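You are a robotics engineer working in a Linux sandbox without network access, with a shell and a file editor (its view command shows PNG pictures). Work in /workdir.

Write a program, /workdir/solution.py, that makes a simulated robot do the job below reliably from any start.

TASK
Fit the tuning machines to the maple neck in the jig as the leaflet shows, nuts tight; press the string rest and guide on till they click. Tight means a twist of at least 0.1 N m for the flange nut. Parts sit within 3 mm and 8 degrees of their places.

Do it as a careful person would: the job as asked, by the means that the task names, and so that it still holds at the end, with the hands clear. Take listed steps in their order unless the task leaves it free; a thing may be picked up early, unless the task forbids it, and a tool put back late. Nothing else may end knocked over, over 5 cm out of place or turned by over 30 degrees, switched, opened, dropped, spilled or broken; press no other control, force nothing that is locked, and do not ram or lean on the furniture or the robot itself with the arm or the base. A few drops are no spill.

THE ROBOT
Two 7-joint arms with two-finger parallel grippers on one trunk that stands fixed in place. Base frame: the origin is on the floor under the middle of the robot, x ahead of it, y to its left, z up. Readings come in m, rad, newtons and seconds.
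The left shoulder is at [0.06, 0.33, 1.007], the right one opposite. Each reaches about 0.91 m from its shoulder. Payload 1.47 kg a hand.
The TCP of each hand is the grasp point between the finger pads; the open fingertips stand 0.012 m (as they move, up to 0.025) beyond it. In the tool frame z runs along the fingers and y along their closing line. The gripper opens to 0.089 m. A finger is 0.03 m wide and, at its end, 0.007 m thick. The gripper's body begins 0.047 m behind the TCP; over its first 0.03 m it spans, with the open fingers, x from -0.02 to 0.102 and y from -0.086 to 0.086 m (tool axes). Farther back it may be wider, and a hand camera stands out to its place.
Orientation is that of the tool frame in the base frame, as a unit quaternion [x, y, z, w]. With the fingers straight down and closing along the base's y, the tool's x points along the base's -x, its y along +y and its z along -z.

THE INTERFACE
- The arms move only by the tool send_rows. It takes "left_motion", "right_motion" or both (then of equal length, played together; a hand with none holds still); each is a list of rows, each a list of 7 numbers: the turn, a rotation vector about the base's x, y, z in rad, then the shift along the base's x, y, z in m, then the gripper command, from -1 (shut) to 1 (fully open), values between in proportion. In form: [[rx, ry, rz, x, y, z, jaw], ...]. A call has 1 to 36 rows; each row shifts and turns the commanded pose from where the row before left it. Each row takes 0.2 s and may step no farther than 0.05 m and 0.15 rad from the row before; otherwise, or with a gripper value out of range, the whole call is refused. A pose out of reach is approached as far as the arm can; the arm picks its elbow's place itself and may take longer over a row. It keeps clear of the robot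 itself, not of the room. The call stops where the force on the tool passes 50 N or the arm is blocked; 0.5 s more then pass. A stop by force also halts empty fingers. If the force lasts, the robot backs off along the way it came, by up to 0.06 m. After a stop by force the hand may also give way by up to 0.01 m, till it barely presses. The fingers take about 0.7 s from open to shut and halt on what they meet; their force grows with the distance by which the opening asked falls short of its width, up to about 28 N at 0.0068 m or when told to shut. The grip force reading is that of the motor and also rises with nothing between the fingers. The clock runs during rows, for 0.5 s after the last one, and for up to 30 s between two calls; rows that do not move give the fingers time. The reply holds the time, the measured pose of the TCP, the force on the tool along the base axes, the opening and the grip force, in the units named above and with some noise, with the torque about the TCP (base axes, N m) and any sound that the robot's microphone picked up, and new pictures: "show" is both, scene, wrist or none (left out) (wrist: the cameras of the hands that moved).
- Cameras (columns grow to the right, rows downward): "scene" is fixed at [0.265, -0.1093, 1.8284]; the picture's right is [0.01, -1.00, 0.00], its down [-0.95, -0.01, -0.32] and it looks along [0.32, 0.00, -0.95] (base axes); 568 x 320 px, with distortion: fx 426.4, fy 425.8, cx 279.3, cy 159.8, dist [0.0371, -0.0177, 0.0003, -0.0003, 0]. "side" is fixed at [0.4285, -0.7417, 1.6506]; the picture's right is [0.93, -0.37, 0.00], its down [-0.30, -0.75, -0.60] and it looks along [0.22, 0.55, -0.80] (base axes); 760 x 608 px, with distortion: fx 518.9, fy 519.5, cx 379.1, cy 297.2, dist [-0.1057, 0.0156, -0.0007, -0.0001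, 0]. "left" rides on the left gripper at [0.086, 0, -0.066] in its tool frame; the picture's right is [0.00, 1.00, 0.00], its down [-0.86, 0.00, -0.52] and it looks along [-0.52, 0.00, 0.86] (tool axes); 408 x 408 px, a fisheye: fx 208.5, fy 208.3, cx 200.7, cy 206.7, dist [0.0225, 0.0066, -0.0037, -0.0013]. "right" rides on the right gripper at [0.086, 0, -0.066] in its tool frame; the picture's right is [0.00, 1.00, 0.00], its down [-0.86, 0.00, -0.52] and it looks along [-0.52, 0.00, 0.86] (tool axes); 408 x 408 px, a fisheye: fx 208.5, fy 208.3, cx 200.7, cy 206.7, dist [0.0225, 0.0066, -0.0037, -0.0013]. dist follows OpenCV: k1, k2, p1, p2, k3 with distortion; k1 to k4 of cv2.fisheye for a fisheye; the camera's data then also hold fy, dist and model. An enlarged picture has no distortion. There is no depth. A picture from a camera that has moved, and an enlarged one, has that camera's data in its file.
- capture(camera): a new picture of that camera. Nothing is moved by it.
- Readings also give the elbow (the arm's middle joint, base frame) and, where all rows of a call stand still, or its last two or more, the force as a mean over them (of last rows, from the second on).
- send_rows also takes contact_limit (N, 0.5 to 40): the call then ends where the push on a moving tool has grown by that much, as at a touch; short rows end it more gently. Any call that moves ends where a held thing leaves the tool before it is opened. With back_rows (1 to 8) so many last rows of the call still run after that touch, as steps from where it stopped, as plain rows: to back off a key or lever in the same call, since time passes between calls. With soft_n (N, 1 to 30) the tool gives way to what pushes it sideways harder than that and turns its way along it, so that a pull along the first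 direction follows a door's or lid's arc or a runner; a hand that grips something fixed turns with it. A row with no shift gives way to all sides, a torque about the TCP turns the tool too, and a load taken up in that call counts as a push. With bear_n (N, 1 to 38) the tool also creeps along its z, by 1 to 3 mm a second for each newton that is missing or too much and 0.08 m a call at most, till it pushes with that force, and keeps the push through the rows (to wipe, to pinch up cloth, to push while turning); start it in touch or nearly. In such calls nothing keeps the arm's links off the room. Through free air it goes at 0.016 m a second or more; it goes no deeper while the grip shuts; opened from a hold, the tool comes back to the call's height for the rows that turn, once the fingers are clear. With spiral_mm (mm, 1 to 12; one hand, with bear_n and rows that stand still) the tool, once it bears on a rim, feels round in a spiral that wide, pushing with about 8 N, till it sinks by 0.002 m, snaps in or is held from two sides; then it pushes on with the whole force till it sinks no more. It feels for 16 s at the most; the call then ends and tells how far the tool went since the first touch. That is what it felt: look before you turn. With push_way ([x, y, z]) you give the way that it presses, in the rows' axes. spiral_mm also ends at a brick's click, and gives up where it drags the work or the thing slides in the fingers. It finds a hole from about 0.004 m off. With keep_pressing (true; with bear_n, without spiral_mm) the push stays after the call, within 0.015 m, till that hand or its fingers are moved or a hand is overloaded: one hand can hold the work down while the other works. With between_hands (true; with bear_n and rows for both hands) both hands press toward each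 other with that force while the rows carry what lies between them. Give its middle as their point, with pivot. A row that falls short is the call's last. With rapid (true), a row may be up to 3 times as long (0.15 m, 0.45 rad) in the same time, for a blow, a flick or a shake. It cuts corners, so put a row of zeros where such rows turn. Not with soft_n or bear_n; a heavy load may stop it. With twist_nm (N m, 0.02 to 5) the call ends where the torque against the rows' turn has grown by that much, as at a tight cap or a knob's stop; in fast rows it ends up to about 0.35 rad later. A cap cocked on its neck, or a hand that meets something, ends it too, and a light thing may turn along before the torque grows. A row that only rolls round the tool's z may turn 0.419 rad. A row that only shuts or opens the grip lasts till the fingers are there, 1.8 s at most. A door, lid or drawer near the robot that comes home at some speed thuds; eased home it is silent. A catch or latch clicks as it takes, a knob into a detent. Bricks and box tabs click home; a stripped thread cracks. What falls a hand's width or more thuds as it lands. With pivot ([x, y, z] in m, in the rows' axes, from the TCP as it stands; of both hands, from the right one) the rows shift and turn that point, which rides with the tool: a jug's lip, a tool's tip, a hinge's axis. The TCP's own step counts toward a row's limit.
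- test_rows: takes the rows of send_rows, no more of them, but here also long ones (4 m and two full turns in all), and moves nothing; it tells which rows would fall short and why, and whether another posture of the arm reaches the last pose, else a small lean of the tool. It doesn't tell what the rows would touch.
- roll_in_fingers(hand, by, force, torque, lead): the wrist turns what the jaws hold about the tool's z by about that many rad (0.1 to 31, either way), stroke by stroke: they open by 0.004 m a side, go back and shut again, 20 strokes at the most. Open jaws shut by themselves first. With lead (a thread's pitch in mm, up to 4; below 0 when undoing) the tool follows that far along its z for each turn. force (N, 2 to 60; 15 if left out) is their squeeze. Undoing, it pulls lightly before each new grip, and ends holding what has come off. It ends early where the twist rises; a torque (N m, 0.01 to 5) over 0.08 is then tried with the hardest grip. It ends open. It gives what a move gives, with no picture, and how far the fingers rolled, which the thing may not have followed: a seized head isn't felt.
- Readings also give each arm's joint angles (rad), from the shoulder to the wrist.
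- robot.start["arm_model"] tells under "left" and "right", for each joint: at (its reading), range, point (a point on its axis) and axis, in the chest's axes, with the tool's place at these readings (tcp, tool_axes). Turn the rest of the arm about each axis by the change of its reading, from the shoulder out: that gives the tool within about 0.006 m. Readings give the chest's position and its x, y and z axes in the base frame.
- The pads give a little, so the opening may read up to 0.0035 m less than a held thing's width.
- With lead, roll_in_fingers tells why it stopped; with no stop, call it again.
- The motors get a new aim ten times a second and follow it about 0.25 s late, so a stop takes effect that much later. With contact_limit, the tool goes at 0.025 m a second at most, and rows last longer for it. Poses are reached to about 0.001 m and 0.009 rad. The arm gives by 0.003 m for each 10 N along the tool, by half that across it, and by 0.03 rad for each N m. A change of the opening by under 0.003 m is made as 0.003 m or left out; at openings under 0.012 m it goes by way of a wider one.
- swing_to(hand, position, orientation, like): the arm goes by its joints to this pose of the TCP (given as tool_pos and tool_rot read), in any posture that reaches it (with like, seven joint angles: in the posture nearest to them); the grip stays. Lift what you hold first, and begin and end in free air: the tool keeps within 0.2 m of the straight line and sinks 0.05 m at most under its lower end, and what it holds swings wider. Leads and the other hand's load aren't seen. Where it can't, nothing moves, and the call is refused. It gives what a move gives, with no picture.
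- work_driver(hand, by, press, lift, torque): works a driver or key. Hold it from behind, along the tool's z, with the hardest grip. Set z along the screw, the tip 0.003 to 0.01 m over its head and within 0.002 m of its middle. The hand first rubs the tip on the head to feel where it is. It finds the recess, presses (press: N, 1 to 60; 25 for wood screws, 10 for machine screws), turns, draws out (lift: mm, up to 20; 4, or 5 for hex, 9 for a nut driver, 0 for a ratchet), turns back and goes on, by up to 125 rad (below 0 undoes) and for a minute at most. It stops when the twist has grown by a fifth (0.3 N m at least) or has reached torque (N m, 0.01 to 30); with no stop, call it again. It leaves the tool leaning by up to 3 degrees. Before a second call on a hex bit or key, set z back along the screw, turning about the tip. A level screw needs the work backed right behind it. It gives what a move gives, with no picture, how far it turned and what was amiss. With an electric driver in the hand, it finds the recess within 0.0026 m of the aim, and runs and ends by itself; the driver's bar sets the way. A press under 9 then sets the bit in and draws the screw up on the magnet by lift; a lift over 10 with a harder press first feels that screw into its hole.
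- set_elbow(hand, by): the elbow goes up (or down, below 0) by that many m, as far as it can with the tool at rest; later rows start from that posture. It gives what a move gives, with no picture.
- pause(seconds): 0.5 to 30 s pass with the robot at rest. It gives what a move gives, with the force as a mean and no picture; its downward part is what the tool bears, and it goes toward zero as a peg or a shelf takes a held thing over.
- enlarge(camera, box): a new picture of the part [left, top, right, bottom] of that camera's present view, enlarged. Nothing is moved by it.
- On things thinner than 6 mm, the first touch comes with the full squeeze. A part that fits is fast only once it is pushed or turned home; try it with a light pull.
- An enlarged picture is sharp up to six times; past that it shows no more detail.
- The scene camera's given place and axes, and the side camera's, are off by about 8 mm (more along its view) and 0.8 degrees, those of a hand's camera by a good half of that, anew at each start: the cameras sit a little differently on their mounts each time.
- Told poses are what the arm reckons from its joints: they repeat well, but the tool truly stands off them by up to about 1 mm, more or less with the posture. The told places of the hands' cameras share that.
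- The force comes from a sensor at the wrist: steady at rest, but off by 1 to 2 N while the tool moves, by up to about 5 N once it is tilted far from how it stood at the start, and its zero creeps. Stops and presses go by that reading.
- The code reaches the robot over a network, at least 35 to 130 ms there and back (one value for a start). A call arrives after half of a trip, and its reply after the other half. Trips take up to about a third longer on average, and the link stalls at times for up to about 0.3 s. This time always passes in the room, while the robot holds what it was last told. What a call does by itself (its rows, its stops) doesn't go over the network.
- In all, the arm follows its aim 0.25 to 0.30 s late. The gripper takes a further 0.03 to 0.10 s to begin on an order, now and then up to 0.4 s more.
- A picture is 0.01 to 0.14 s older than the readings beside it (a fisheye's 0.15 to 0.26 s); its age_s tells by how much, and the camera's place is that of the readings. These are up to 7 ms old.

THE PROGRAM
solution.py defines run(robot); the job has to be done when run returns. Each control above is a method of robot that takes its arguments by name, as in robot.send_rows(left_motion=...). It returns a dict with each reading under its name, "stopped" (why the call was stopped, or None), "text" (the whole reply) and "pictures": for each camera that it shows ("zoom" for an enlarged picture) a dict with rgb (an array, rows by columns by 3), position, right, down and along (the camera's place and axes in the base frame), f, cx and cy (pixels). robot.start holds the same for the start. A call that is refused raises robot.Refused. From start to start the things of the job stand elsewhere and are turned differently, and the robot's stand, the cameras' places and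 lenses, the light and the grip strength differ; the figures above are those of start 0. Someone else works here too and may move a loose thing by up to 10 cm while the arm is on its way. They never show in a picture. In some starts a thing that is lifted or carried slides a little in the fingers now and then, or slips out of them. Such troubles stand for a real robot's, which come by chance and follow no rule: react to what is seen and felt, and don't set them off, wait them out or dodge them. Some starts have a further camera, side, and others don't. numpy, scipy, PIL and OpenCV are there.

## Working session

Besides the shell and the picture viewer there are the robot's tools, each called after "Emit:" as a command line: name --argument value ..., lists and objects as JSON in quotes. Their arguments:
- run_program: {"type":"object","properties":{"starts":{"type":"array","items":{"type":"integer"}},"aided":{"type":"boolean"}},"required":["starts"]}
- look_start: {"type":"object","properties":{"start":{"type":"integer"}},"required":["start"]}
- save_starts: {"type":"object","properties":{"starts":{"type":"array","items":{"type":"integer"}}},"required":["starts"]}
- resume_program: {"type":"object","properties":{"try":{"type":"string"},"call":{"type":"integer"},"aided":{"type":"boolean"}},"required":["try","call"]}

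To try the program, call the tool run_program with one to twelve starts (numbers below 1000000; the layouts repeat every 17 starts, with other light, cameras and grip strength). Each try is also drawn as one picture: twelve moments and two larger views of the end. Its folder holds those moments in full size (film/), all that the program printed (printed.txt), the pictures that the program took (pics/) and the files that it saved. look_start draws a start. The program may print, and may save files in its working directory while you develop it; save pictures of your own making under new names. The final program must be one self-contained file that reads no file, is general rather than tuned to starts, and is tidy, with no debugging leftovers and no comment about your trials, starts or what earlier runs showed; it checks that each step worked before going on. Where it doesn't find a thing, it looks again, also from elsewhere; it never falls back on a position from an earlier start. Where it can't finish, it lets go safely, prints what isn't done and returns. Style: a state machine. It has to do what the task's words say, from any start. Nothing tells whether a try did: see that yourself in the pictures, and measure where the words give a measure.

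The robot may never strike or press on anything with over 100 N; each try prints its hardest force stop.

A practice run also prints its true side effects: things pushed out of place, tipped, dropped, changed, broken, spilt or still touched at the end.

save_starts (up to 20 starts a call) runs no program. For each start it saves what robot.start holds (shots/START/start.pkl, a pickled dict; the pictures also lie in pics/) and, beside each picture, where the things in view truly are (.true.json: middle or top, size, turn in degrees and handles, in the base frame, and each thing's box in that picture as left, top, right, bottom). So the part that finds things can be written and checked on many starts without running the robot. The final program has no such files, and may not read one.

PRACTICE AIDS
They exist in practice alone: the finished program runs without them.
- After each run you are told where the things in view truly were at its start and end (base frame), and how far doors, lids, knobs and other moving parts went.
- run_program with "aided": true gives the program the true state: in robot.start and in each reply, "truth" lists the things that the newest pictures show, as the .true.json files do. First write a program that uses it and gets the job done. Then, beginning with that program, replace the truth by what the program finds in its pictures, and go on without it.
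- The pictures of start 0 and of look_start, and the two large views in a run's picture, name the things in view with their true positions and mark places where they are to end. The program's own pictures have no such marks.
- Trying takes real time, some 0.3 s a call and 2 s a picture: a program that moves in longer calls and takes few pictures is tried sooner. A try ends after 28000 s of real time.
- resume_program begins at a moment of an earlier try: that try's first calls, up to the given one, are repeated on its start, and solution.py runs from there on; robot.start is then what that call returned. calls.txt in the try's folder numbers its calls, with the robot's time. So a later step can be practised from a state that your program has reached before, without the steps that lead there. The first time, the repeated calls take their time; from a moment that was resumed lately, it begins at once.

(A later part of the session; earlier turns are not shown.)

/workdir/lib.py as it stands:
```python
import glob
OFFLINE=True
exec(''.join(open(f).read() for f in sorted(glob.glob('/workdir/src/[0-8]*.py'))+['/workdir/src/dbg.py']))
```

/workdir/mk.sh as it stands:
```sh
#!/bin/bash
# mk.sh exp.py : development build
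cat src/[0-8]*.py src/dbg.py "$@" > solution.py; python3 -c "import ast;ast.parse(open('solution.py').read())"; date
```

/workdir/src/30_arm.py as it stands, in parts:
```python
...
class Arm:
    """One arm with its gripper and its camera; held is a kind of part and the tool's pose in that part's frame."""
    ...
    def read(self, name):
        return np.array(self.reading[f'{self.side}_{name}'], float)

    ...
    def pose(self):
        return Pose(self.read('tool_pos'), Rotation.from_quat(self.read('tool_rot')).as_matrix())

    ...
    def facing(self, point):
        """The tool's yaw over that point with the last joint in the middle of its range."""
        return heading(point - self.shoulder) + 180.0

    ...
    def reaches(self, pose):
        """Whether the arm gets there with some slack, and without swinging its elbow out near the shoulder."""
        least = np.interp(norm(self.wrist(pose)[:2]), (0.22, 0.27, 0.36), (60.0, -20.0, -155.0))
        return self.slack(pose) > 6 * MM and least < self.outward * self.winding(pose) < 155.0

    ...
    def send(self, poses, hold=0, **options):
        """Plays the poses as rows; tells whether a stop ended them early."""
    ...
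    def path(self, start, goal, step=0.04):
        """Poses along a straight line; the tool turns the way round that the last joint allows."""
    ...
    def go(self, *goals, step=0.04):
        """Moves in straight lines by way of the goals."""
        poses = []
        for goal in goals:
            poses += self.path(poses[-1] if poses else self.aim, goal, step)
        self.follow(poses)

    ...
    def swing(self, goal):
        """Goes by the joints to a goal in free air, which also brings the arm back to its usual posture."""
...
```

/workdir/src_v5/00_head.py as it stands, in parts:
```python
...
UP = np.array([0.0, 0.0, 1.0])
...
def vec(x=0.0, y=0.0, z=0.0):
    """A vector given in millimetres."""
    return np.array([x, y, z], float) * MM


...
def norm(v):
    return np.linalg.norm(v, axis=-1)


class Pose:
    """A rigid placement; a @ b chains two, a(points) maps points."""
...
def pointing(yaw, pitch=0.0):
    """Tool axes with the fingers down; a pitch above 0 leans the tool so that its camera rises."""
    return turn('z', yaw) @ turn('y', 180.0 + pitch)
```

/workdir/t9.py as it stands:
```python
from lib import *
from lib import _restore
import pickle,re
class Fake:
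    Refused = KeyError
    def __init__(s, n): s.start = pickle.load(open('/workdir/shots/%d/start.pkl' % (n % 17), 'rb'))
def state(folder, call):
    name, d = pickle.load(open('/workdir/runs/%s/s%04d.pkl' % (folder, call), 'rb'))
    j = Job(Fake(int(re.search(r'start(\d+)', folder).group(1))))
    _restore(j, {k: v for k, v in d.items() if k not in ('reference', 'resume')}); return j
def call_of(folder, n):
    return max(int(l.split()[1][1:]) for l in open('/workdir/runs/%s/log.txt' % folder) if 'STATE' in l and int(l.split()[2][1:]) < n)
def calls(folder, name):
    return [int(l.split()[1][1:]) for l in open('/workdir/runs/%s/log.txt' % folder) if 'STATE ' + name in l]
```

```bash
cd /workdir; cat src/10_shapes.py src/20_vision.py
```

```text
# ---------------------------------------------------------------- shapes (millimetres)

def box(x0, x1, y0, y1, z0, z1):
    return np.array(list(itertools.product((x0, x1), (y0, y1), (z0, z1))), float)


def lathe(profile, sides=24, phase=0.0):
    """The corners of a body of revolution about z, from (radius, height) pairs."""
    a = np.radians(phase) + np.arange(sides) * 2 * np.pi / sides
    return np.concatenate([np.c_[r * np.cos(a), r * np.sin(a), np.full(sides, z)] for r, z in profile])


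def blocked(planes, points, rays, margin):
    """Which of the segments from points along rays pass through a convex solid."""
    gap = points @ planes[:, :3].T + planes[:, 3] + margin
    rate = rays @ planes[:, :3].T
    rate[np.abs(rate) < 1e-12] = 1e-12
    t = -gap / rate
    return np.where(rate > 0, t, 1.0).min(1) > np.where(rate < 0, t, 0.0).max(1).clip(0.0)


def hull_planes(corners):
    return np.unique(ConvexHull(corners).equations.round(7), axis=0)


class Shape:
    """Convex solids and flat rims, kept as points along their edges."""

    def __init__(self, solids, rims=(), step=1.0, outline=False):
        self.outline = outline
        self.solids = [corners * MM for corners in solids]
        self.planes = [hull_planes(corners) for corners in self.solids]
        edges = []
        for index, corners in enumerate(self.solids):
            hull = ConvexHull(corners)
            normals = hull.equations[:, :3]
            for face, side in itertools.product(range(len(normals)), range(3)):
                other = hull.neighbors[face, side]
                bend = normals[face] @ normals[other]
                if other > face and bend < 0.9999:
                    a, b = corners[np.delete(hull.simplices[face], side)]
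                    edges.append((a, b, normals[face], normals[other], index, bend < 0.88 and not outline))
        for rim in rims:
            edges += [(a * MM, b * MM, UP, UP, -1, True) for a, b in zip(rim[:-1], rim[1:])]
        rows = []
        for a, b, *rest in edges:
            count = max(1, round(norm(b - a) / (step * MM)))
            rows += [(a + (b - a) * (i + 0.5) / count, (b - a) / norm(b - a), *rest) for i in range(count)]
        self.points, self.tangents, self.left, self.right, self.solid, self.crease = map(np.array, zip(*rows))

    def only(self, keep):
        """The same solids with just those edge points for which keep holds."""
        chosen = keep(self.points / MM)
        for name in ('points', 'tangents', 'left', 'right', 'solid', 'crease'):
            setattr(self, name, getattr(self, name)[chosen])
        return self

    def seen_from(self, eye):
        """Indices of the edge points that show from eye, which is given in the shape's frame."""
        rays = eye - self.points
        a, b = (rays * self.left).sum(1) > 0, (rays * self.right).sum(1) > 0
        shown = np.flatnonzero((a != b) | (self.crease & a & b))
        for index, planes in enumerate(self.planes):
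            back = rays[shown] * (0.3 if self.outline else 0.0)
            hidden = blocked(planes, self.points[shown] - back, rays[shown] + back, -2e-5 if self.outline else 2e-5)
            shown = shown[~hidden | (self.solid[shown] == index)]
        return shown


def circle(radius, x=0.0, y=0.0, z=0.0):
    ring = lathe([(radius, z)], 32) + [x, y, 0.0]
    return np.r_[ring, ring[:1]]


def rectangle(x, y):
    return np.array([[x, y, 0], [-x, y, 0], [-x, -y, 0], [x, -y, 0], [x, y, 0]], float)


# The jig's frame lies on its plate amid the nests, the neck's on the headstock amid the holes;
# y runs toward the headstock's end. A part's frame lies in the middle of its foot.
POSTS = np.array([[x, y, 0.0] for y in (-40.0, 0.0, 40.0) for x in (24.0, -24.0)])
HOLE_RADIUS = 5.17
NEST_WALLS = [box(-14.5, -11.5, -14.5, 14.5, 0, 5.8), box(-11.5, 14.5, 11.5, 14.5, 0, 5.8),
              box(-11.5, 14.5, -14.5, -11.5, 0, 5.8), box(11.5, 14.5, 5.1, 11.5, 0, 5.8),
              box(11.5, 14.5, -11.5, -5.1, 0, 5.8)]
NESTS = Shape([(wall + [26.0, y, 0.0]) * [np.sign(x), 1, 1] for x, y, _ in POSTS for wall in NEST_WALLS],
              step=2.5, outline=True)
HOLES = Shape([], [circle(HOLE_RADIUS, x, y) for x, y, _ in POSTS])
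TUNER = Shape([box(-10.6, 10.6, -8.7, 12.5, 0.2, 11.6),
               lathe([(4.35, 11.6), (4.35, 32.4), (3.3, 33.5)]),
               lathe([(3.1, 33.5), (3.1, 43.6), (2.05, 44.7)]),
               lathe([(1.75, 12.5), (1.75, 24.1)], 16)[:, [0, 2, 1]] + [0, 0, 6.6],
               np.array([[s * x, y, z] for s in (-1, 1) for z in (5.0, 9.2)
                         for x, y in ((4.7, 24.1), (9.55, 31.85), (6.9, 38.8))])])
NUT = Shape([lathe([(8.9, 0), (8.9, 1.0)]), lathe([(8.1, 1.0), (8.1, 8.1)], 6, 30)], [circle(4.85, z=8.1)], step=0.7)
GUIDE = Shape([lathe([(5.5, 0), (5.5, 9.0)]), lathe([(6.2, 9.0), (6.2, 10.5), (5.2, 11.4)])], step=0.7, outline=True)
REST = Shape([box(-20.9, 20.9, -2.8, 2.8, 0, 11.6)], outline=True)
FLAT_REST = Shape([box(-20.9, 20.9, -5.8, 5.8, 0, 5.6)], outline=True)
POST = Shape([lathe([(4.35, 0), (4.35, 6.4), (3.3, 7.5)]), lathe([(3.1, 7.5), (3.1, 17.6), (2.05, 18.7)])], step=0.5)
PIN = Shape([lathe([(2.0, 0), (2.0, 6.0), (1.3, 6.8)])], step=0.4, outline=True)
SLOT = Shape([box(-21.2, 21.2, 3.7, 9.0, 0, 3.0), box(-21.3, 21.3, -60, -3.7, 0, 5.0)],
             outline=True).only(lambda points: points[:, 1] > -25)
BOARD = Shape([box(-135, 135, -460, 460, -9, 0)], [rectangle(135 - d, 460 - d) for d in (5, 10, 15)], step=3.0)
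PLATE = Shape([box(-67.5, 67.5, -545, 85, -15, 0)], step=3.0)
PLATE_END = Shape([box(-67.5, 67.5, -45, 100, -15, 0)], step=2.0).only(lambda points: points[:, 1] < 70)
NECK = Shape([box(-24, 24, -520, -88.8, 0, 11), box(-37, 37, -100, 80, -14, 0)], step=3.0)


# ---------------------------------------------------------------- pictures

CAMERA_MOUNT = Pose([0.0864, 0.0, -0.0666], turn('y', -31.245) @ turn('z', 90.0))
FREE = np.eye(6)
SLIDING = FREE[:, [0, 1]]
PLANAR = FREE[:, [0, 1, 5]]
LEVEL = FREE[:, [0, 1, 2, 5]]


class Lens:
    """Maps between points in a camera's frame and pixels."""

    def __init__(self, data):
        self.f = np.array([data['f'], data.get('fy', data['f'])])
        self.centre = np.array([data['cx'], data['cy']])
        self.size = np.array(data['rgb'].shape[1::-1])
        self.bend = np.array(data['dist'], float) if data.get('model') == 'fisheye' else None

    def project(self, v):
        if self.bend is None:
            return v[..., :2] / np.maximum(v[..., 2:], 1e-6) * self.f + self.centre
        r = np.maximum(norm(v[..., :2]), 1e-12)
        angle = np.minimum(np.arctan2(r, v[..., 2]), 1.4)
        radius = angle * (1 + sum(k * angle ** (2 * i + 2) for i, k in enumerate(self.bend)))
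        return v[..., :2] * (radius / r)[..., None] * self.f + self.centre

    def covers(self, pixels):
        return ((pixels > 3) & (pixels < self.size - 4)).all(-1)


def cover(mask, pixels, border):
    """Clears the convex patch that the pixels span in a mask, with a border round it."""
    outline = cv2.convexHull(np.round(pixels.clip(-9999, 9999)).astype(np.int32))
    cv2.fillConvexPoly(mask, outline, 0)
    cv2.polylines(mask, [outline], True, 0, border)


class View:
    """A picture from a hand's camera, with the pose that the tool had."""

    def __init__(self, data, tcp, mount, opening):
        self.rgb, self.lens = data['rgb'], Lens(data)
        axes = Rotation.from_matrix(np.array([data['right'], data['down'], data['along']]).T).as_matrix()
        self.tool = Pose(tcp, axes @ CAMERA_MOUNT.R.T)
        self.camera = self.tool @ mount
        self.tones = cv2.GaussianBlur(np.sqrt(self.rgb.astype(np.float32) / 255 + 0.01), (0, 0), 0.9)
        self.screens = [hull_planes(self.tool(corners)) for corners in hand_solids(opening)]

    def project(self, points):
        return self.lens.project((np.asarray(points) - self.camera.p) @ self.camera.R)

    def cast(self, points, z):
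        """Where the lines of sight through the points meet that height."""
        rays = points - self.camera.p
        return self.camera.p + rays * (z - self.camera.p[2]) / rays[..., 2:]

    def scale(self, point):
        """Pixels to the metre at that point."""
        return self.lens.f[0] / ((point - self.camera.p) @ self.camera.R[:, 2])

    def behind(self, *things):
        """The same view, minding that these placed shapes hide what lies behind them."""
        view = copy.copy(self)
        view.screens = self.screens + [hull_planes(pose(solid)) for shape, pose in things for solid in shape.solids]
        return view

    def uncovered(self, things):
        """A mask of the pixels that lie clear of these placed shapes."""
        mask = np.ones(self.tones.shape[:2], np.float32)
        for shape, pose in things:
            for solid in shape.solids:
                cover(mask, self.project(pose(solid)), 9)
        return mask

    def without(self, things):
        """The same view with these placed shapes painted out."""
        view, kept = copy.copy(self), self.uncovered(things)
        around = cv2.GaussianBlur(self.tones * kept[..., None], (0, 0), 12)
        around /= cv2.GaussianBlur(kept, (0, 0), 12)[..., None] + 1e-6
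        share = cv2.GaussianBlur(kept, (0, 0), 2)[..., None]
        view.tones = share * self.tones + (1 - share) * around
        return view

    def linear(self):
        """The same view with tones in proportion to the light, in which blur does not narrow a dark hole."""
        view, light = copy.copy(self), (self.rgb.astype(np.float32) / 255 + 0.01) ** 2.2
        view.tones = 0.3 * cv2.GaussianBlur(light, (0, 0), 0.9) / cv2.GaussianBlur(light, (0, 0), 12)
        return view

    def shows(self, points):
        """Which points lie in the picture and are not behind the hand or another screen."""
        shown = self.lens.covers(self.project(points))
        for planes in self.screens:
            shown &= ~blocked(planes, points, self.camera.p - points, 0.0)
        return shown

    def sample(self, image, pixels):
        pixels = pixels.astype(np.float32)
        return cv2.remap(image, pixels[..., 0], pixels[..., 1], cv2.INTER_LINEAR, borderMode=cv2.BORDER_REPLICATE)

    def edges(self, shape, pose):
        """Indices, places and picture directions of those of a shape's edge points that show."""
        index = shape.seen_from(pose.inverse()(self.camera.p))
        index = index[self.shows(pose(shape.points[index]))]
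        points = pose(shape.points[index])
        along = self.project(points + shape.tangents[index] @ pose.R.T * 1e-4) - self.project(points)
        return index, points, along / (norm(along)[:, None] + 1e-12)

    def snap(self, points, along, reach):
        """For each point the nearest clear edge across it: where it lies, its normal and its weight."""
        pixels, across = self.project(points), along[:, ::-1] * [-1, 1]
        steps = np.arange(-reach - 1, reach + 1.01, 0.5)
        line = pixels[:, None] + across[:, None] * steps[:, None]
        tones = np.mean([self.sample(self.tones, line + k * along[:, None]) for k in (-2, 0, 2)], 0)
        slope = norm(tones[:, 2:] - tones[:, :-2])
        before, middle, after, steps = slope[:, :-2], slope[:, 1:-1], slope[:, 2:], steps[2:-2]
        merit = ((middle >= before) & (middle >= after)) * np.minimum(middle, 0.06) * np.exp(-(steps / reach) ** 2)
        pick = np.arange(len(points)), merit.argmax(1)
        curve = np.minimum(before[pick] - 2 * middle[pick] + after[pick], -1e-9)
        offset = steps[pick[1]] + np.clip(0.25 * (before[pick] - after[pick]) / curve, -0.5, 0.5)
        weight = np.minimum(middle[pick] / 0.04, 1.0) ** 2 * (merit[pick] > 0)
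        return pixels + across * offset[:, None], across, weight


def finger_reach(opening):
    """How far the fingertips stand beyond the TCP at that opening."""
    return np.interp(opening / MM, (0, 8, 14, 30, 42, 55, 70, 89), (24.4, 25.0, 25.2, 25.0, 23.8, 21.9, 18.9, 12.1)) * MM


@functools.lru_cache
def hand_solids(opening):
    """The fingers, their links and the gripper's body, a little oversize, in the tool's frame."""
    half, tip = opening / MM / 2, finger_reach(opening) / MM
    finger = [box(-15.5, 15.5, half - 0.3, half + 7.5, tip - 45, tip + 0.3),
              np.r_[box(-11, 11, half, half + 14, tip - 14, tip - 13), box(-11, 11, half, half + 17, tip - 45, tip - 44)],
              np.r_[box(-21, 21, half, half + 21, tip - 34, tip - 33), box(-21, 21, 5, half + 50, -50, -49)]]
    return [c * [1, side, 1] * MM for c in finger for side in (-1, 1)] + [box(-40, 35, -50, 50, -100, -45) * MM]


@functools.lru_cache
def whole_hand(opening):
    """The hand with its camera and the wrist."""
    camera, wrist = box(30, 106, -20, 20, -100, -47), box(-48, 48, -48, 48, -290, -100)
    return Shape([corners / MM for corners in hand_solids(opening)] + [camera, wrist], step=7.0)


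def refine(views, shape, pose, freedom, reaches=(6, 4, 3, 2)):
    """Moves a shape within its freedom till its edges lie on the pictures' edges."""
    for reach in reaches:
        matches = []
        for view in views:
            index, points, along = view.edges(shape, pose)
            if len(index):
                matches.append((view, shape.points[index], *view.snap(points, along, reach)))
        if not matches:
            break
        strength = np.concatenate([match[4] for match in matches])

        def misses(trial):
            return np.concatenate([((view.project(trial(points)) - found) * across).sum(1)
                                   for view, points, found, across, _ in matches])

        for _ in range(4):
            miss = misses(pose)
            slopes = np.array([misses(pose.twisted(1e-5 * way)) - miss for way in freedom.T]).T / 1e-5
            weighted = slopes.T * strength / (1 + (miss / (0.3 * reach)) ** 2)
            damping = np.diag(1e6 * norm(freedom[:3].T) ** 2 + 100.0)
            pose = pose.twisted(-freedom @ np.linalg.solve(weighted @ slopes + damping, weighted @ miss))
    return pose


def support(views, shape, pose):
    """The share of a shape's showing edges that the pictures bear out."""
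    votes = []
    for view in views:
        index, points, along = view.edges(shape, pose)
        if len(index):
            found, _, weight = view.snap(points, along, 4)
            slack = max(0.8, 0.2 * MM * view.scale(pose.p))
            votes.append(np.sqrt(weight) * np.exp(-0.5 * (norm(found - view.project(points)) / slack) ** 2))
    return float(np.concatenate(votes).mean()) if votes else 0.0


def edge_field(tones, blur):
    """At each pixel the cosine and sine of twice the edge's normal, weighted by how clear the edge is."""
    tones = cv2.GaussianBlur(tones, (0, 0), blur)
    gx, gy = cv2.Sobel(tones, cv2.CV_32F, 1, 0) / 8, cv2.Sobel(tones, cv2.CV_32F, 0, 1) / 8
    xx, xy, yy = (gx * gx).sum(2), (gx * gy).sum(2), (gy * gy).sum(2)
    return np.dstack([xx - yy, 2 * xy]) / (xx + yy + 0.006 ** 2)[..., None]


def search(view, shape, poses, radius, step, keep, favour):
    """Slides a shape level about each of the poses and returns the places where it fits best."""
    field = edge_field(view.tones, max(0.5, 0.5 * step * view.scale(poses[0].p)))
    line = np.arange(-radius, radius + step / 2, step)
    shifts = np.array([[x, y, 0.0] for x in line for y in line if np.hypot(x, y) <= radius + step / 2])
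    found = []
    for pose in poses:
        index, points, along = view.edges(shape, pose)
        if len(index) < 20:
            continue
        few = slice(None, None, len(index) // 100 + 1)
        points, (tx, ty) = points[few], along[few].T
        seen = view.sample(field, view.project(shifts[:, None] + points))
        merit = (seen[..., 0] * (ty * ty - tx * tx) - seen[..., 1] * 2 * tx * ty).mean(1) * favour(pose, shifts)
        found.append((merit.max(), pose.shifted(shifts[merit.argmax()])))
    return [pose for _, pose in sorted(found, key=lambda entry: -entry[0])[:keep]]


def locate(view, shape, poses, radius, freedom, step=0.7 * MM, keep=3, favour=lambda pose, shifts: 1.0):
    """The best fit of a shape near the poses, with its support; favour weighs a pose, so shifted, by other signs."""
    starts = search(view, shape, poses, radius, step, keep, favour) + poses[:1]
    fits = [refine([view], shape, pose, freedom) for pose in starts]
    return max(((pose, support([view], shape, pose) * favour(pose, vec())) for pose in fits), key=lambda fit: fit[1])
```

```bash
cd /workdir; cat /tmp/e.py; cat t29.py; cat ev.py; cat nuts.sh; cat res.sh; ls runs | tail -30
```

```text
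def run(robot):
    arm = Arm(robot, 'left'); right = Arm(robot, 'right')
    right.go(Pose(right.shoulder + vec(340, 0, 80), pointing(180)))
    print([np.round(np.degrees(r)).tolist() for r in robot.start['arm_model']['left']['range']])
    for x, y in ((0.44, 0.16), (0.52, 0.13), (0.58, 0.2)):
        spot = np.array([x, y, 0.79 if x < 0.45 else 0.835])
        for winding in (-45, -20, 0, 20, 45, 70):
            yaw = arm.facing(spot) + winding
            arm.swing(Pose(spot + 0.08 * UP, pointing(arm.facing(spot))))
            arm.go(Pose(spot + 0.02 * UP, pointing(yaw)))
            out = []
            for pitch in (25, 35, 45, 52, 60, 68):
                arm.send(arm.path(arm.aim, Pose(spot, pointing(yaw, pitch))), hold=1)
                q = np.degrees(arm.read('joint angles'))
                out.append('%d:%.2f(%d,%d)' % (pitch, arm.read('elbow')[1], q[4], q[5]))
                if arm.read('elbow')[1] > 0.46: break
            arm.go(Pose(spot + 0.04 * UP, pointing(yaw)))
            print('%.2f' % norm((spot - arm.shoulder)[:2]), winding, ' '.join(out), 'back %.2f' % arm.read('elbow')[1])
from t9 import *
import os
for f in sorted(glob.glob('runs/043_start*')):
    folder=os.path.basename(f); L=open(f+'/log.txt').read().split('\n')
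    for i,l in enumerate(L):
        m=re.search(r'c(\d+) v(\d+) rescue hold <(\[.*?\]) yaw (\S+) tilt (\S+)> pitch (\S+) tilt (\S+)',l)
        if not m: continue
        nxt=L[i+1:i+8]; el=[x for x in nxt if 'ELBOW' in x]; pd=next((x for x in nxt if 'put down' in x),'')
        tk=next(x for x in L[i::-1] if ' take ' in x)
        print(folder[9:],m.group(1),re.search(r'take (.*?) width (\S+) winding (\S+) lean (\S+)',tk).groups(),'pitch',m.group(6),'tilt',m.group(7),pd.split('put down')[-1].replace('string ',''),'ELBOW' if el else '')
import sys, ast, re
# ev.py folder [from] [to]: recovery events beside the truth of strays
f = '/workdir/runs/' + sys.argv[1]; lo = int(sys.argv[2]) if len(sys.argv) > 2 else 0; hi = int(sys.argv[3]) if len(sys.argv) > 3 else 99999
truth = {}
try:
    for l in open(f + '/truth.txt'):
        n, r = l.split(' ', 1); truth[int(n)] = ast.literal_eval(r)
except FileNotFoundError: pass
board = next((t[1] for r in truth.values() for t in r if t[0] == 'neck k'), None)
def b(c): return [round((c[0] - board[0]) * 1e3), round((c[1] - board[1]) * 1e3), round((c[2] - .759) * 1e3)]
for l in open(f + '/log.txt'):
    c = int(l.split()[1][1:])
    if not lo <= c <= hi or re.search(r'STATE|  trial|carry|spot|survey|  lie|  seated|nests|weight|inspect.*0\.[5-9]. <|fetch|ELBOW|held .* 0\.[4-9]|post or|down \[', l): continue
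    l = l.rstrip()[:150]
    if 'look down' in l and c in truth:
        m = ast.literal_eval(re.search(r'<(\[.*?\])', l).group(1))
        near = [(b(t[1]), t[2], t[3]) for t in truth[c] if t[0][:3] in ('tun', 'fla', 'bon', 'str') and sum((u - v) ** 2 for u, v in zip(b(t[1])[:2], m)) < 35 ** 2]
        l += ' || ' + str(near)
    print(l)
#!/bin/bash
# nuts.sh folder lines: recovery events from the first nut on
c=$(grep -m1 "STATE ${3:-take_nut}" runs/$1/log.txt | awk '{print substr($2,2)}')
python3 ev.py $1 $c | grep -v -E "take nut width 1[34]|dropped the|spiral|held nut 0.[6-9]" | sed -E 's/ c[0-9]+//; s/\.0\b//g; s/, /,/g' | cut -c1-${W:-150} | head -${2:-30}
#!/bin/bash
# res.sh runfolder call [extra.py] : build a development solution that resumes there
python3 - $1 $2 <<'PY'
import sys,pickle,base64
f='/workdir/runs/'+sys.argv[1]; c=int(sys.argv[2])
name,d=pickle.load(open(f+'/s%04d.pkl'%c,'rb'))
views={v[1]:(open(f+'/v%03d.pkl'%v[1],'rb').read(),open(f+'/v%03d.jpg'%v[1],'rb').read()) for v in d['reference'][1]}
open('/tmp/resume.py','w').write("RESUME=(%d,'%s')\n"%(c,base64.b64encode(pickle.dumps((name,d,views))).decode()))
print(name)
PY
./mk.sh /tmp/resume.py $3
040_start111
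040_start113
040_start114
040_start115
040_start117
041_start118
041_start119
041_start120
041_start121
041_start122
041_start123
041_start124
041_start125
041_start128
041_start130
041_start132
041_start134
042_start0
043_start136
043_start137
043_start138
043_start140
043_start142
043_start143
043_start145
043_start147
043_start148
043_start149
043_start151
043_start152
```

```bash
cd /workdir; grep -h -B3 -A1 ELBOW runs/043_*/log.txt | cut -c1-200 | head -60; cat t23.py t28.py t9.py
```

```text
1891 c1024 v222 weight 0.10
1891 c1024 v222 rescue hold <[-0.5, 9.9, -17.2] yaw 107.1 tilt 8.8> pitch 68 tilt 118.38
1891 c1024 v222 carry 20 39.08 [19.0, 19.0, 22.0, 23.0, 51.0, 34.0, 17.0, 16.0, 17.0, 18.0]
1904 c1026 v222 ELBOW [0.3159, 0.4811, 1.0241]
1908 c1027 v222 ELBOW [0.3169, 0.481, 1.012]
1908 c1027 v222 put down string guide <[60.0, 225.0, 10.4] yaw -105.8 tilt 118.2> [0.4, 0.7, 3.6]
1909 c1028 v222 ELBOW [0.3169, 0.481, 1.012]
1911 c1029 v222 ELBOW [0.3119, 0.4822, 1.053]
1911 c1029 v222 STATE take_guide
--
 892 c413 v117 TROUBLE dropped the nut
 892 c413 v117 STATE recover
 894 c414 v117 STATE take_nut
 897 c415 v117 ELBOW [0.0879, 0.45, 1.278]
 900 c421 v121 survey [0, 3, 0, 1, 2]
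--
2072 c1001 v271 weight -0.10
2072 c1001 v271 rescue hold <[-0.9, 14.8, 25.6] yaw 93.3 tilt 120.0> pitch 60 tilt 0.05
2072 c1001 v271 carry 17 24.55 [16.0, 16.0, 16.0, 16.0, 17.0, 16.0, 16.0, 17.0, 18.0]
2077 c1002 v271 ELBOW [0.2248, 0.562, 1.0951]
2080 c1003 v271 ELBOW [0.229, 0.565, 1.077]
2080 c1003 v271 put down string guide <[60.0, 225.0, 0.0] yaw 34.0 tilt 0.0> [-0.3, -0.6, 3.7]
2082 c1004 v271 ELBOW [0.23, 0.5639, 1.0768]
2084 c1005 v271 ELBOW [0.21, 0.558, 1.1251]
2084 c1005 v271 STATE take_guide
--
 892 c442 v121 weight -0.40
 892 c442 v121 rescue hold <[5.3, 5.8, -18.9] yaw 44.0 tilt 2.3> pitch 68 tilt 109.98
 892 c442 v121 carry 23 50.83 [27.0, 27.0, 27.0, 27.0, 21.0, 49.0, 35.0, 17.0, 16.0, 17.0, 18.0, 19.0]
 903 c444 v121 ELBOW [0.292, 0.4981, 1.0889]
 903 c444 v121 TROUBLE the left arm was stopped on its way
 903 c444 v121 STATE recover
 906 c445 v121 ELBOW [0.2819, 0.4972, 1.113]
 906 c445 v121 carry 10 91.23 [75.0, 73.0, 70.0, 68.0, 71.0]
 907 c446 v121 ELBOW [0.2709, 0.4969, 1.1352]
 908 c447 v121 ELBOW [0.255, 0.4451, 1.2]
 908 c447 v121 TROUBLE the left arm was stopped on its way
 908 c447 v121 STATE recover
 908 c447 v121 carry 15 135.53 [74.0, 72.0, 70.0, 69.0, 71.0, 71.0, 71.0, 71.0]
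 910 c448 v121 ELBOW [0.2548, 0.4459, 1.1999]
 911 c449 v121 ELBOW [0.2499, 0.4319, 1.2119]
 911 c449 v121 TROUBLE the left arm was stopped on its way
 911 c449 v121 STATE recover
 911 c449 v121 carry 14 126.53 [73.0, 72.0, 69.0, 71.0, 71.0, 71.0, 71.0]
 912 c450 v121 ELBOW [0.2501, 0.4329, 1.211]
 913 c451 v121 ELBOW [0.2499, 0.4309, 1.213]
 913 c451 v121 TROUBLE the left arm was stopped on its way
 913 c451 v121 STATE recover
 913 c451 v121 carry 8 73.69 [74.0, 72.0, 71.0, 71.0]
 915 c452 v121 ELBOW [0.2489, 0.4309, 1.213]
 916 c453 v121 ELBOW [0.2489, 0.43, 1.214]
 916 c453 v121 TROUBLE the left arm was stopped on its way
 916 c453 v121 STATE recover
 916 c453 v121 carry 8 74.42 [74.0, 72.0, 71.0, 72.0]
 917 c454 v121 ELBOW [0.2489, 0.43, 1.214]
 918 c455 v121 ELBOW [0.2481, 0.428, 1.216]
 918 c455 v121 TROUBLE the left arm was stopped on its way
 918 c455 v121 STATE recover
 918 c455 v121 carry 8 76.09 [74.0, 73.0, 72.0, 73.0]
 919 c456 v121 ELBOW [0.2481, 0.428, 1.216]
# regression of look-downs against the truth:  t23.py run part/of [starts]
from t9 import *
import lib,sys,ast,time,os
lib.log=lambda *a:None
run=int(sys.argv[1]); part,of=map(int,sys.argv[2].split('/')); k=0; CNT={}
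for f in sorted(glob.glob('runs/%03d_start*'%run)):
    folder=os.path.basename(f); st=int(folder.split('start')[1])
    if len(sys.argv)>3 and str(st) not in sys.argv[3:]: continue
    truth={int(l.split(' ',1)[0]):ast.literal_eval(l.split(' ',1)[1]) for l in open(f+'/truth.txt')}
    if not any(t[0]=='neck k' for r in truth.values() for t in r): continue
    L=open(f+'/log.txt').read().split('\n')
    for i,l in enumerate(L):
        m=re.search(r'c(\d+) v(\d+) spot (.*?) (\d) (\[.*?\]) (\[.*?\])',l)
        if not m: continue
        if os.environ.get('NEAR'):
            jb=[t for t in truth.get(int(m.group(1)),[]) if t[0][:3] in('fla','str','bon') and not 0.8085<t[1][2]<0.812]
            b0=next(t[1] for r in truth.values() for t in r if t[0]=='neck k'); sp=np.array(eval(m.group(5)))[:2]*MM+b0[:2]
            nr=[t for t in jb if norm(np.array(t[1][:2])-sp)<0.033]
            key=(st,tuple(nr[0][1])) if nr else (st,0); CNT[key]=CNT.get(key,0)+1
            if CNT[key]>2: continue
        k+=1
        if k%of!=part: continue
        c,n,name,cnt=int(m.group(1)),int(m.group(2)),m.group(3),int(m.group(4))
        old=next(x for x in L[i:] if 'look down' in x).split('<')[0].split()[-1]
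        j=state(folder,call_of(folder,n)); kind={'tuner':TUNERS,'nut':NUTS,'string guide':GUIDES,'string rest':RESTS}[name]
        spot=j.board(np.array(eval(m.group(5)))*MM); mat=np.array(eval(m.group(6)))
        ground = Relief(j.board, [(NECK, j.neck), (PLATE, j.jig), (BOARD, j.board)]); spot=np.r_[spot[:2],ground.under(spot)]
        alike=[p.placed for p in j.fitted if p.kind.name==name]
        views=[load(run,x,st).without(alike).behind((NECK,j.neck.raised(-2*MM)),*alike) for x in range(n-cnt+1,n+1)]
        t=time.time(); s=identify(views,kind,spot,ground,mat)
        key={'tuner':'tun','nut':'fla','string guide':'str','string rest':'bon'}[name]
        T=[t_ for t_ in truth.get(c,[]) if t_[0][:3]==key]
        d=[(round(norm(np.array(t_[1])-s.middle)*1e3),t_[3],round(norm((np.array(t_[1])-spot)[:2])*1e3)) for t_ in T]
        near=min(d,default=(99,0,99)); ok=near[0]<6 and abs(near[1]-s.pose.tilt)<18
        print(st,n,name,'old',old,'new %.2f'%s.merit,'OK' if ok else 'xx','miss',near[0],'tilt',near[1],round(s.pose.tilt),'nearest to spot',min([x[2] for x in d],default=99),'%.0fs'%(time.time()-t),flush=True)
from t9 import *
import lib,time,sys
class Stop(Exception): pass
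def use(a): raise Stop
f='041_start119'; j=state(f,call_of(f,199)); j.use=use
part=Part(NUTS,j.board@Pose(vec(64,133.9,49.1),Rotation.from_euler('ZXZ',(104,98,0),degrees=True).as_matrix()),1.2,True); j.loose.append(part)
t=time.time(); print(j.choose(j.left,*j.rescue_holds(part)), time.time()-t)
try: j.drag(part)
except Stop:
    l=sys.exc_info()[2].tb_next.tb_frame.f_locals; print(l['shift']*1e3, j.board.inverse()@l['tool'], time.time()-t)
f='041_start130'; j=state(f,call_of(f,126)); j.use=use
part=Part(NUTS,j.board@upright(vec(144.1,427.2,-9),-11),1.2); j.loose=[p for p in j.loose if norm(p.pose.p-part.pose.p)>0.02]+[part]
j.take=lambda arm,part,hold: print(j.board.inverse()@part.pose@hold, j.choose(arm,part,[(hold,0)])[0]) or use(0)
try: j.shift(part,j.left,[])
except Stop: pass
e,h=j.choose(j.left,*j.rescue_holds(part)); print(e,j.board.inverse()@part.pose@h)
from lib import *
from lib import _restore
import pickle,re
class Fake:
    Refused = KeyError
    def __init__(s, n): s.start = pickle.load(open('/workdir/shots/%d/start.pkl' % (n % 17), 'rb'))
def state(folder, call):
    name, d = pickle.load(open('/workdir/runs/%s/s%04d.pkl' % (folder, call), 'rb'))
    j = Job(Fake(int(re.search(r'start(\d+)', folder).group(1))))
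    _restore(j, {k: v for k, v in d.items() if k not in ('reference', 'resume')}); return j
def call_of(folder, n):
    return max(int(l.split()[1][1:]) for l in open('/workdir/runs/%s/log.txt' % folder) if 'STATE' in l and int(l.split()[2][1:]) < n)
def calls(folder, name):
    return [int(l.split()[1][1:]) for l in open('/workdir/runs/%s/log.txt' % folder) if 'STATE ' + name in l]
```

```bash
cd /workdir; cat > /tmp/e.py <<'E'
def run(robot):
    arm = Arm(robot, 'left'); right = Arm(robot, 'right')
    right.go(Pose(right.shoulder + vec(340, 0, 80), pointing(180)))
    for x, y in ((0.40, 0.30), (0.47, 0.3), (0.55, 0.3), (0.58, 0.12), (0.66, 0.3), (0.68, 0.12), (0.76, 0.3)):
        spot = np.array([x, y, 0.83])
        for winding in (-30, 15, 30, 45, 65, 90):
            yaw = arm.facing(spot) + winding
            ok = [int(arm.reaches(Pose(spot, pointing(yaw, p)))) for p in (0, 35, 52, 68)]
            if not ok[0]: 
                print(x, y, winding, 'no'); continue
            arm.swing(Pose(spot + 0.08 * UP, pointing(arm.facing(spot))))
            arm.go(Pose(spot + 0.02 * UP, pointing(yaw)))
            out = []
            for pitch in (35, 52, 68):
                arm.send(arm.path(arm.aim, Pose(spot, pointing(yaw, pitch))), hold=1)
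                q = np.degrees(arm.read('joint angles'))
                out.append('%d:%.2f(%d,%d,%.0f)' % (pitch, arm.read('elbow')[1], q[4], q[5], 1e3 * norm(arm.pose.p - spot)))
                if arm.read('elbow')[1] > 0.46: break
            arm.go(Pose(spot + 0.04 * UP, pointing(yaw)))
            print('%.2f,%.2f d%.2f' % (x, y, norm((spot - arm.shoulder)[:2])), winding, ''.join(map(str, ok)), ' '.join(out), 'back %.2f' % arm.read('elbow')[1])
E
./mk.sh /tmp/e.py
```

```text
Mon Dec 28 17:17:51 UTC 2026
```

Emit:
run_program --starts '[0]'

```text
start 0: the program crashed; ended at 526 s after 259 calls; force stops 0; side effects: none; picture: runs/044_start0/film.png
truly, at the start (base frame, m): tuning machine middle [0.752, 0.276, 0.781], turned -84.0 degrees; tuning machine middle [0.752, 0.205, 0.781], turned -98.0 degrees; tuning machine middle [0.752, 0.139, 0.781], turned -87.0 degrees; tuning machine middle [0.669, 0.271, 0.781], turned -165.0 degrees; tuning machine middle [0.682, 0.189, 0.781], turned -81.0 degrees; tuning machine middle [0.666, 0.127, 0.781], turned 145.0 degrees; maple neck middle [0.587, -0.273, 0.784], turned -90.0 degrees; flange nut middle [0.613, 0.29, 0.763], turned -90.0 degrees; flange nut middle [0.613, 0.244, 0.763], turned -73.0 degrees; flange nut middle [0.613, 0.198, 0.763], turned -56.0 degrees; flange nut middle [0.567, 0.27, 0.763], turned -39.0 degrees; flange nut middle [0.554, 0.227, 0.763], turned 79.0 degrees; flange nut middle [0.587, 0.153, 0.763], turned -38.0 degrees; bone string rest middle [0.531, 0.172, 0.762], turned 152.0 degrees; string guide middle [0.596, 0.111, 0.765], turned -173.0 degrees; neck kit board middle [0.665, -0.14, 0.76], turned -90.0 degrees
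truly, at the end (base frame, m): tuning machine middle [0.752, 0.276, 0.781], turned -84.0 degrees; tuning machine middle [0.752, 0.205, 0.781], turned -98.0 degrees; tuning machine middle [0.752, 0.139, 0.781], turned -87.0 degrees; tuning machine middle [0.669, 0.271, 0.781], turned -165.0 degrees; tuning machine middle [0.682, 0.189, 0.781], turned -81.0 degrees; tuning machine middle [0.666, 0.127, 0.781], turned 145.0 degrees; maple neck middle [0.587, -0.273, 0.784], turned -90.0 degrees; flange nut middle [0.613, 0.29, 0.763], turned -90.0 degrees; flange nut middle [0.613, 0.244, 0.763], turned -73.0 degrees; flange nut middle [0.613, 0.198, 0.763], turned -56.0 degrees; flange nut middle [0.567, 0.27, 0.763], turned -39.0 degrees; flange nut middle [0.554, 0.227, 0.763], turned 79.0 degrees; flange nut middle [0.587, 0.153, 0.763], turned -38.0 degrees; bone string rest middle [0.531, 0.172, 0.762], turned 152.0 degrees; string guide middle [0.596, 0.111, 0.765], turned -173.0 degrees; label cassette middle [0.87, 0.22, 0.774], turned -90.0 degrees
5,51,1) back 0.31
0.55,0.30 d0.49 45 1111 35:0.30(-66,25,1) 52:0.28(-92,38,0) 68:0.25(-101,55,1) back 0.31
0.55,0.30 d0.49 65 1111 35:0.29(-52,39,0) 52:0.26(-68,51,0) 68:0.22(-75,64,1) back 0.32
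0.55,0.30 d0.49 90 1111 35:0.26(-35,55,1) 52:0.23(-44,68,1) 68:0.19(-49,79,1) back 0.32
0.58,0.12 d0.56 -30 1111 35:0.34(49,5,1) 52:0.41(61,-7,6) 68:0.51(48,-23,5) back 0.28
0.58,0.12 d0.56 15 1111 35:0.22(-33,-6,1) 52:0.11(-15,-35,0) 68:0.06(7,-52,1) back 0.27
0.58,0.12 d0.56 30 1111 35:0.22(-52,6,0) 52:0.06(-57,-24,1) 68:0.03(-33,-30,1) back 0.26
0.58,0.12 d0.56 45 1111 35:0.21(-47,20,0) 52:0.17(-78,23,1) 68:0.13(-91,33,0) back 0.25
0.58,0.12 d0.56 65 1111 35:0.20(-37,37,0) 52:0.16(-53,42,0) 68:0.12(-61,50,0) back 0.25
0.58,0.12 d0.56 90 1111 35:0.17(-24,57,1) 52:0.14(-33,66,1) 68:0.10(-38,75,0) back 0.25
0.66,0.30 d0.60 -30 1111 35:0.40(33,6,1) 52:0.44(37,-3,18) 68:0.44(37,-5,33) back 0.32
0.66,0.30 d0.60 15 1111 35:0.27(-20,-4,1) 52:0.18(-7,-30,1) 68:0.12(11,-48,0) back 0.32
0.66,0.30 d0.60 30 1111 35:0.25(-33,6,1) 52:0.12(-33,-15,1) 68:0.05(-14,-25,1) back 0.31
0.66,0.30 d0.60 45 1111 35:0.24(-35,19,1) 52:0.16(-54,12,1) 68:0.08(-59,8,1) back 0.30
0.66,0.30 d0.60 65 1111 35:0.22(-28,38,0) 52:0.18(-42,39,0) 68:0.13(-50,45,1) back 0.30
0.66,0.30 d0.60 90 1111 35:0.21(-17,59,1) 52:0.18(-26,67,1) 68:0.15(-31,76,0) back 0.29
0.68,0.12 d0.65 -30 1111 35:0.34(19,10,1) 52:0.44(19,-9,1) 68:0.52(3,-19,0) back 0.26
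0.68,0.12 d0.65 15 1111 35:0.22(-10,1,0) 52:0.15(-3,-24,1) 68:0.09(12,-43,0) back 0.25
0.68,0.12 d0.65 30 1111 35:0.19(-20,10,0) 52:0.10(-21,-9,1) 68:0.04(-4,-19,0) back 0.25
0.68,0.12 d0.65 45 1111 35:0.18(-23,23,1) 52:0.11(-35,12,1) 68:0.05(-36,6,1) back 0.24
0.68,0.12 d0.65 65 1111 35:0.16(-19,41,1) 52:0.12(-31,40,1) 68:0.08(-38,43,1) back 0.23
0.68,0.12 d0.65 90 1111 35:0.15(-11,66,0) 52:0.12(-19,73,1) 68:0.11(-24,82,1) back 0.23
Traceback (most recent call last):
  File "solution.py", line 2279, in run
    arm.go(Pose(spot + 0.04 * UP, pointing(yaw)))
    ~~~~~~^^^^^^^^^^^^^^^^^^^^^^^^^^^^^^^^^^^^^^^
  File "solution.py", line 950, in go
    self.follow(poses)
    ~~~~~~~~~~~^^^^^^^
  File "solution.py", line 942, in follow
    raise Trouble(f'the {self.side} arm was stopped on its way')
<run_path>.Trouble: the left arm was stopped on its way
```

```bash
cd /workdir; head -18 runs/044_start0/printed.txt | cut -c1-150; tail -3 runs/044_start0/calls.txt | cut -c1-300
```

```text
0.40,0.30 d0.34 -30 1000 35:0.44(36,-4,10) 52:0.44(36,-5,16) 68:0.44(36,-5,17) back 0.33
0.40,0.30 d0.34 15 1000 35:0.36(-112,10,0) 52:0.38(-141,31,0) 68:0.36(-146,59,1) back 0.40
0.40,0.30 d0.34 30 1000 35:0.31(-87,12,1) 52:0.31(-113,30,0) 68:0.30(-115,57,1) back 0.37
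0.40,0.30 d0.34 45 1111 35:0.25(-48,14,1) 52:0.16(-62,8,1) 68:0.11(-58,13,1) back 0.33
0.40,0.30 d0.34 65 1111 35:0.29(-48,35,0) 52:0.30(-66,55,0) 68:0.31(-77,85,1) back 0.32
0.40,0.30 d0.34 90 1111 35:0.31(-41,54,0) 52:0.31(-53,74,1) 68:0.29(-59,93,1) back 0.32
0.47,0.30 d0.41 -30 1100 35:0.33(90,15,1) 52:0.34(117,33,1) 68:0.34(122,59,1) back 0.33
0.47,0.30 d0.41 15 1100 35:0.33(-114,4,1) 52:0.32(-147,24,1) 68:0.32(-150,53,1) back 0.34
0.47,0.30 d0.41 30 1111 35:0.32(-89,15,0) 52:0.32(-117,33,1) 68:0.31(-123,59,0) back 0.33
0.47,0.30 d0.41 45 1111 35:0.32(-74,27,1) 52:0.31(-94,43,0) 68:0.29(-101,66,1) back 0.33
0.47,0.30 d0.41 65 1111 35:0.31(-57,41,0) 52:0.30(-71,57,0) 68:0.27(-78,75,0) back 0.33
0.47,0.30 d0.41 90 1111 35:0.30(-42,56,0) 52:0.28(-52,72,0) 68:0.24(-57,87,1) back 0.33
0.55,0.30 d0.49 -30 1111 35:0.34(79,13,0) 52:0.35(116,28,1) 68:0.37(125,50,1) back 0.34
0.55,0.30 d0.49 15 1111 35:0.30(-103,-2,1) 52:0.31(-146,21,0) 68:0.30(-152,48,1) back 0.31
0.55,0.30 d0.49 30 1111 35:0.31(-81,14,0) 52:0.30(-116,29,1) 68:0.28(-125,51,1) back 0.31
0.55,0.30 d0.49 45 1111 35:0.30(-66,25,1) 52:0.28(-92,38,0) 68:0.25(-101,55,1) back 0.31
0.55,0.30 d0.49 65 1111 35:0.29(-52,39,0) 52:0.26(-68,51,0) 68:0.22(-75,64,1) back 0.32
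0.55,0.30 d0.49 90 1111 35:0.26(-35,55,1) 52:0.23(-44,68,1) 68:0.19(-49,79,1) back 0.32
257 522.0 s send_rows
258 523.5 s send_rows
259 525.5 s send_rows
```

```bash
cd /workdir; grep -n -B6 -A8 "stopped on its way" runs/043_start152/log.txt | cut -c1-220 | head -40; grep -n -B5 -A6 "stopped on its way" runs/043_start137/log.txt | cut -c1-220 | head -40
```

```text
41- 242 c120 v40 inspect tuner  1.75 1.33 <[1.7, 395.1, 0.0] yaw -94.4 tilt 0.0>
42- 242 c120 v40 fetch tuner effort 0.58 least 0.34
43- 251 c124 v40 take tuner width 8.80 winding -7.40 lean 0.00 miss [-0.1, -0.2, 0.2]
44- 252 c125 v40 weight 0.50
45- 252 c125 v40 STATE seat_tuner
46- 252 c125 v40 carry 16 23.10 [16.0, 17.0, 8.0, 17.0, 16.0, 16.0, 23.0, 14.0]
47: 263 c127 v40 TROUBLE the left arm was stopped on its way
48- 263 c127 v40 STATE recover
49- 266 c129 v40 carry 4 20.62 [55.0, 47.0]
50- 275 c132 v40 put down tuner <[100.0, 245.0, 0.0] yaw -104.8 tilt 0.0> [0.8, 0.3, 16.6]
51- 278 c134 v40 STATE check_nests
52- 280 c136 v41 nests 0.92 <[-0.1, -0.2, 0.0] yaw -0.1 tilt 0.0>
53- 280 c136 v41   seated 0 0.67 <[0.2, -0.3, 0.0] yaw -0.6 tilt 0.0>
54- 280 c136 v41   seated 2 0.67 <[0.1, 0.1, 0.0] yaw -0.5 tilt 0.0>
55- 280 c136 v41 STATE take_tuner
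729-1930 c910 v231 look down string guide 1.80 <[27.7, 35.3, 52.1] yaw 61.5 tilt 177.1> gap -0.51
730-1942 c914 v231 take string guide width 10.80 winding -32.69 lean 0.00 miss [0.1, 0.6, -0.1]
731-1943 c915 v231 weight -0.10
732-1943 c915 v231 rescue hold <[4.7, -3.6, -18.5] yaw -40.4 tilt 2.9> pitch 68 tilt 114.80
733-1943 c915 v231 carry 22 46.38 [27.0, 21.0, 13.0, 20.0, 26.0, 49.0, 25.0, 16.0, 16.0, 17.0, 19.0]
734:1957 c917 v231 TROUBLE the left arm was stopped on its way
735-1957 c917 v231 STATE recover
736-1959 c918 v231 carry 14 123.92 [75.0, 72.0, 71.0, 69.0, 68.0, 69.0, 69.0]
737-1971 c920 v231 put down string guide <[0.0, 225.0, 11.6] yaw 109.7 tilt 177.1> [-0.5, 0.3, -0.7]
738-1974 c922 v231 STATE take_guide
739-1979 c929 v235 survey [0, 0, 0, 0, 1]
740-1983 c931 v236 inspect string guide  1.21 0.09 <[-0.6, 225.9, 0.0] yaw 0.0 tilt 0.0>
```

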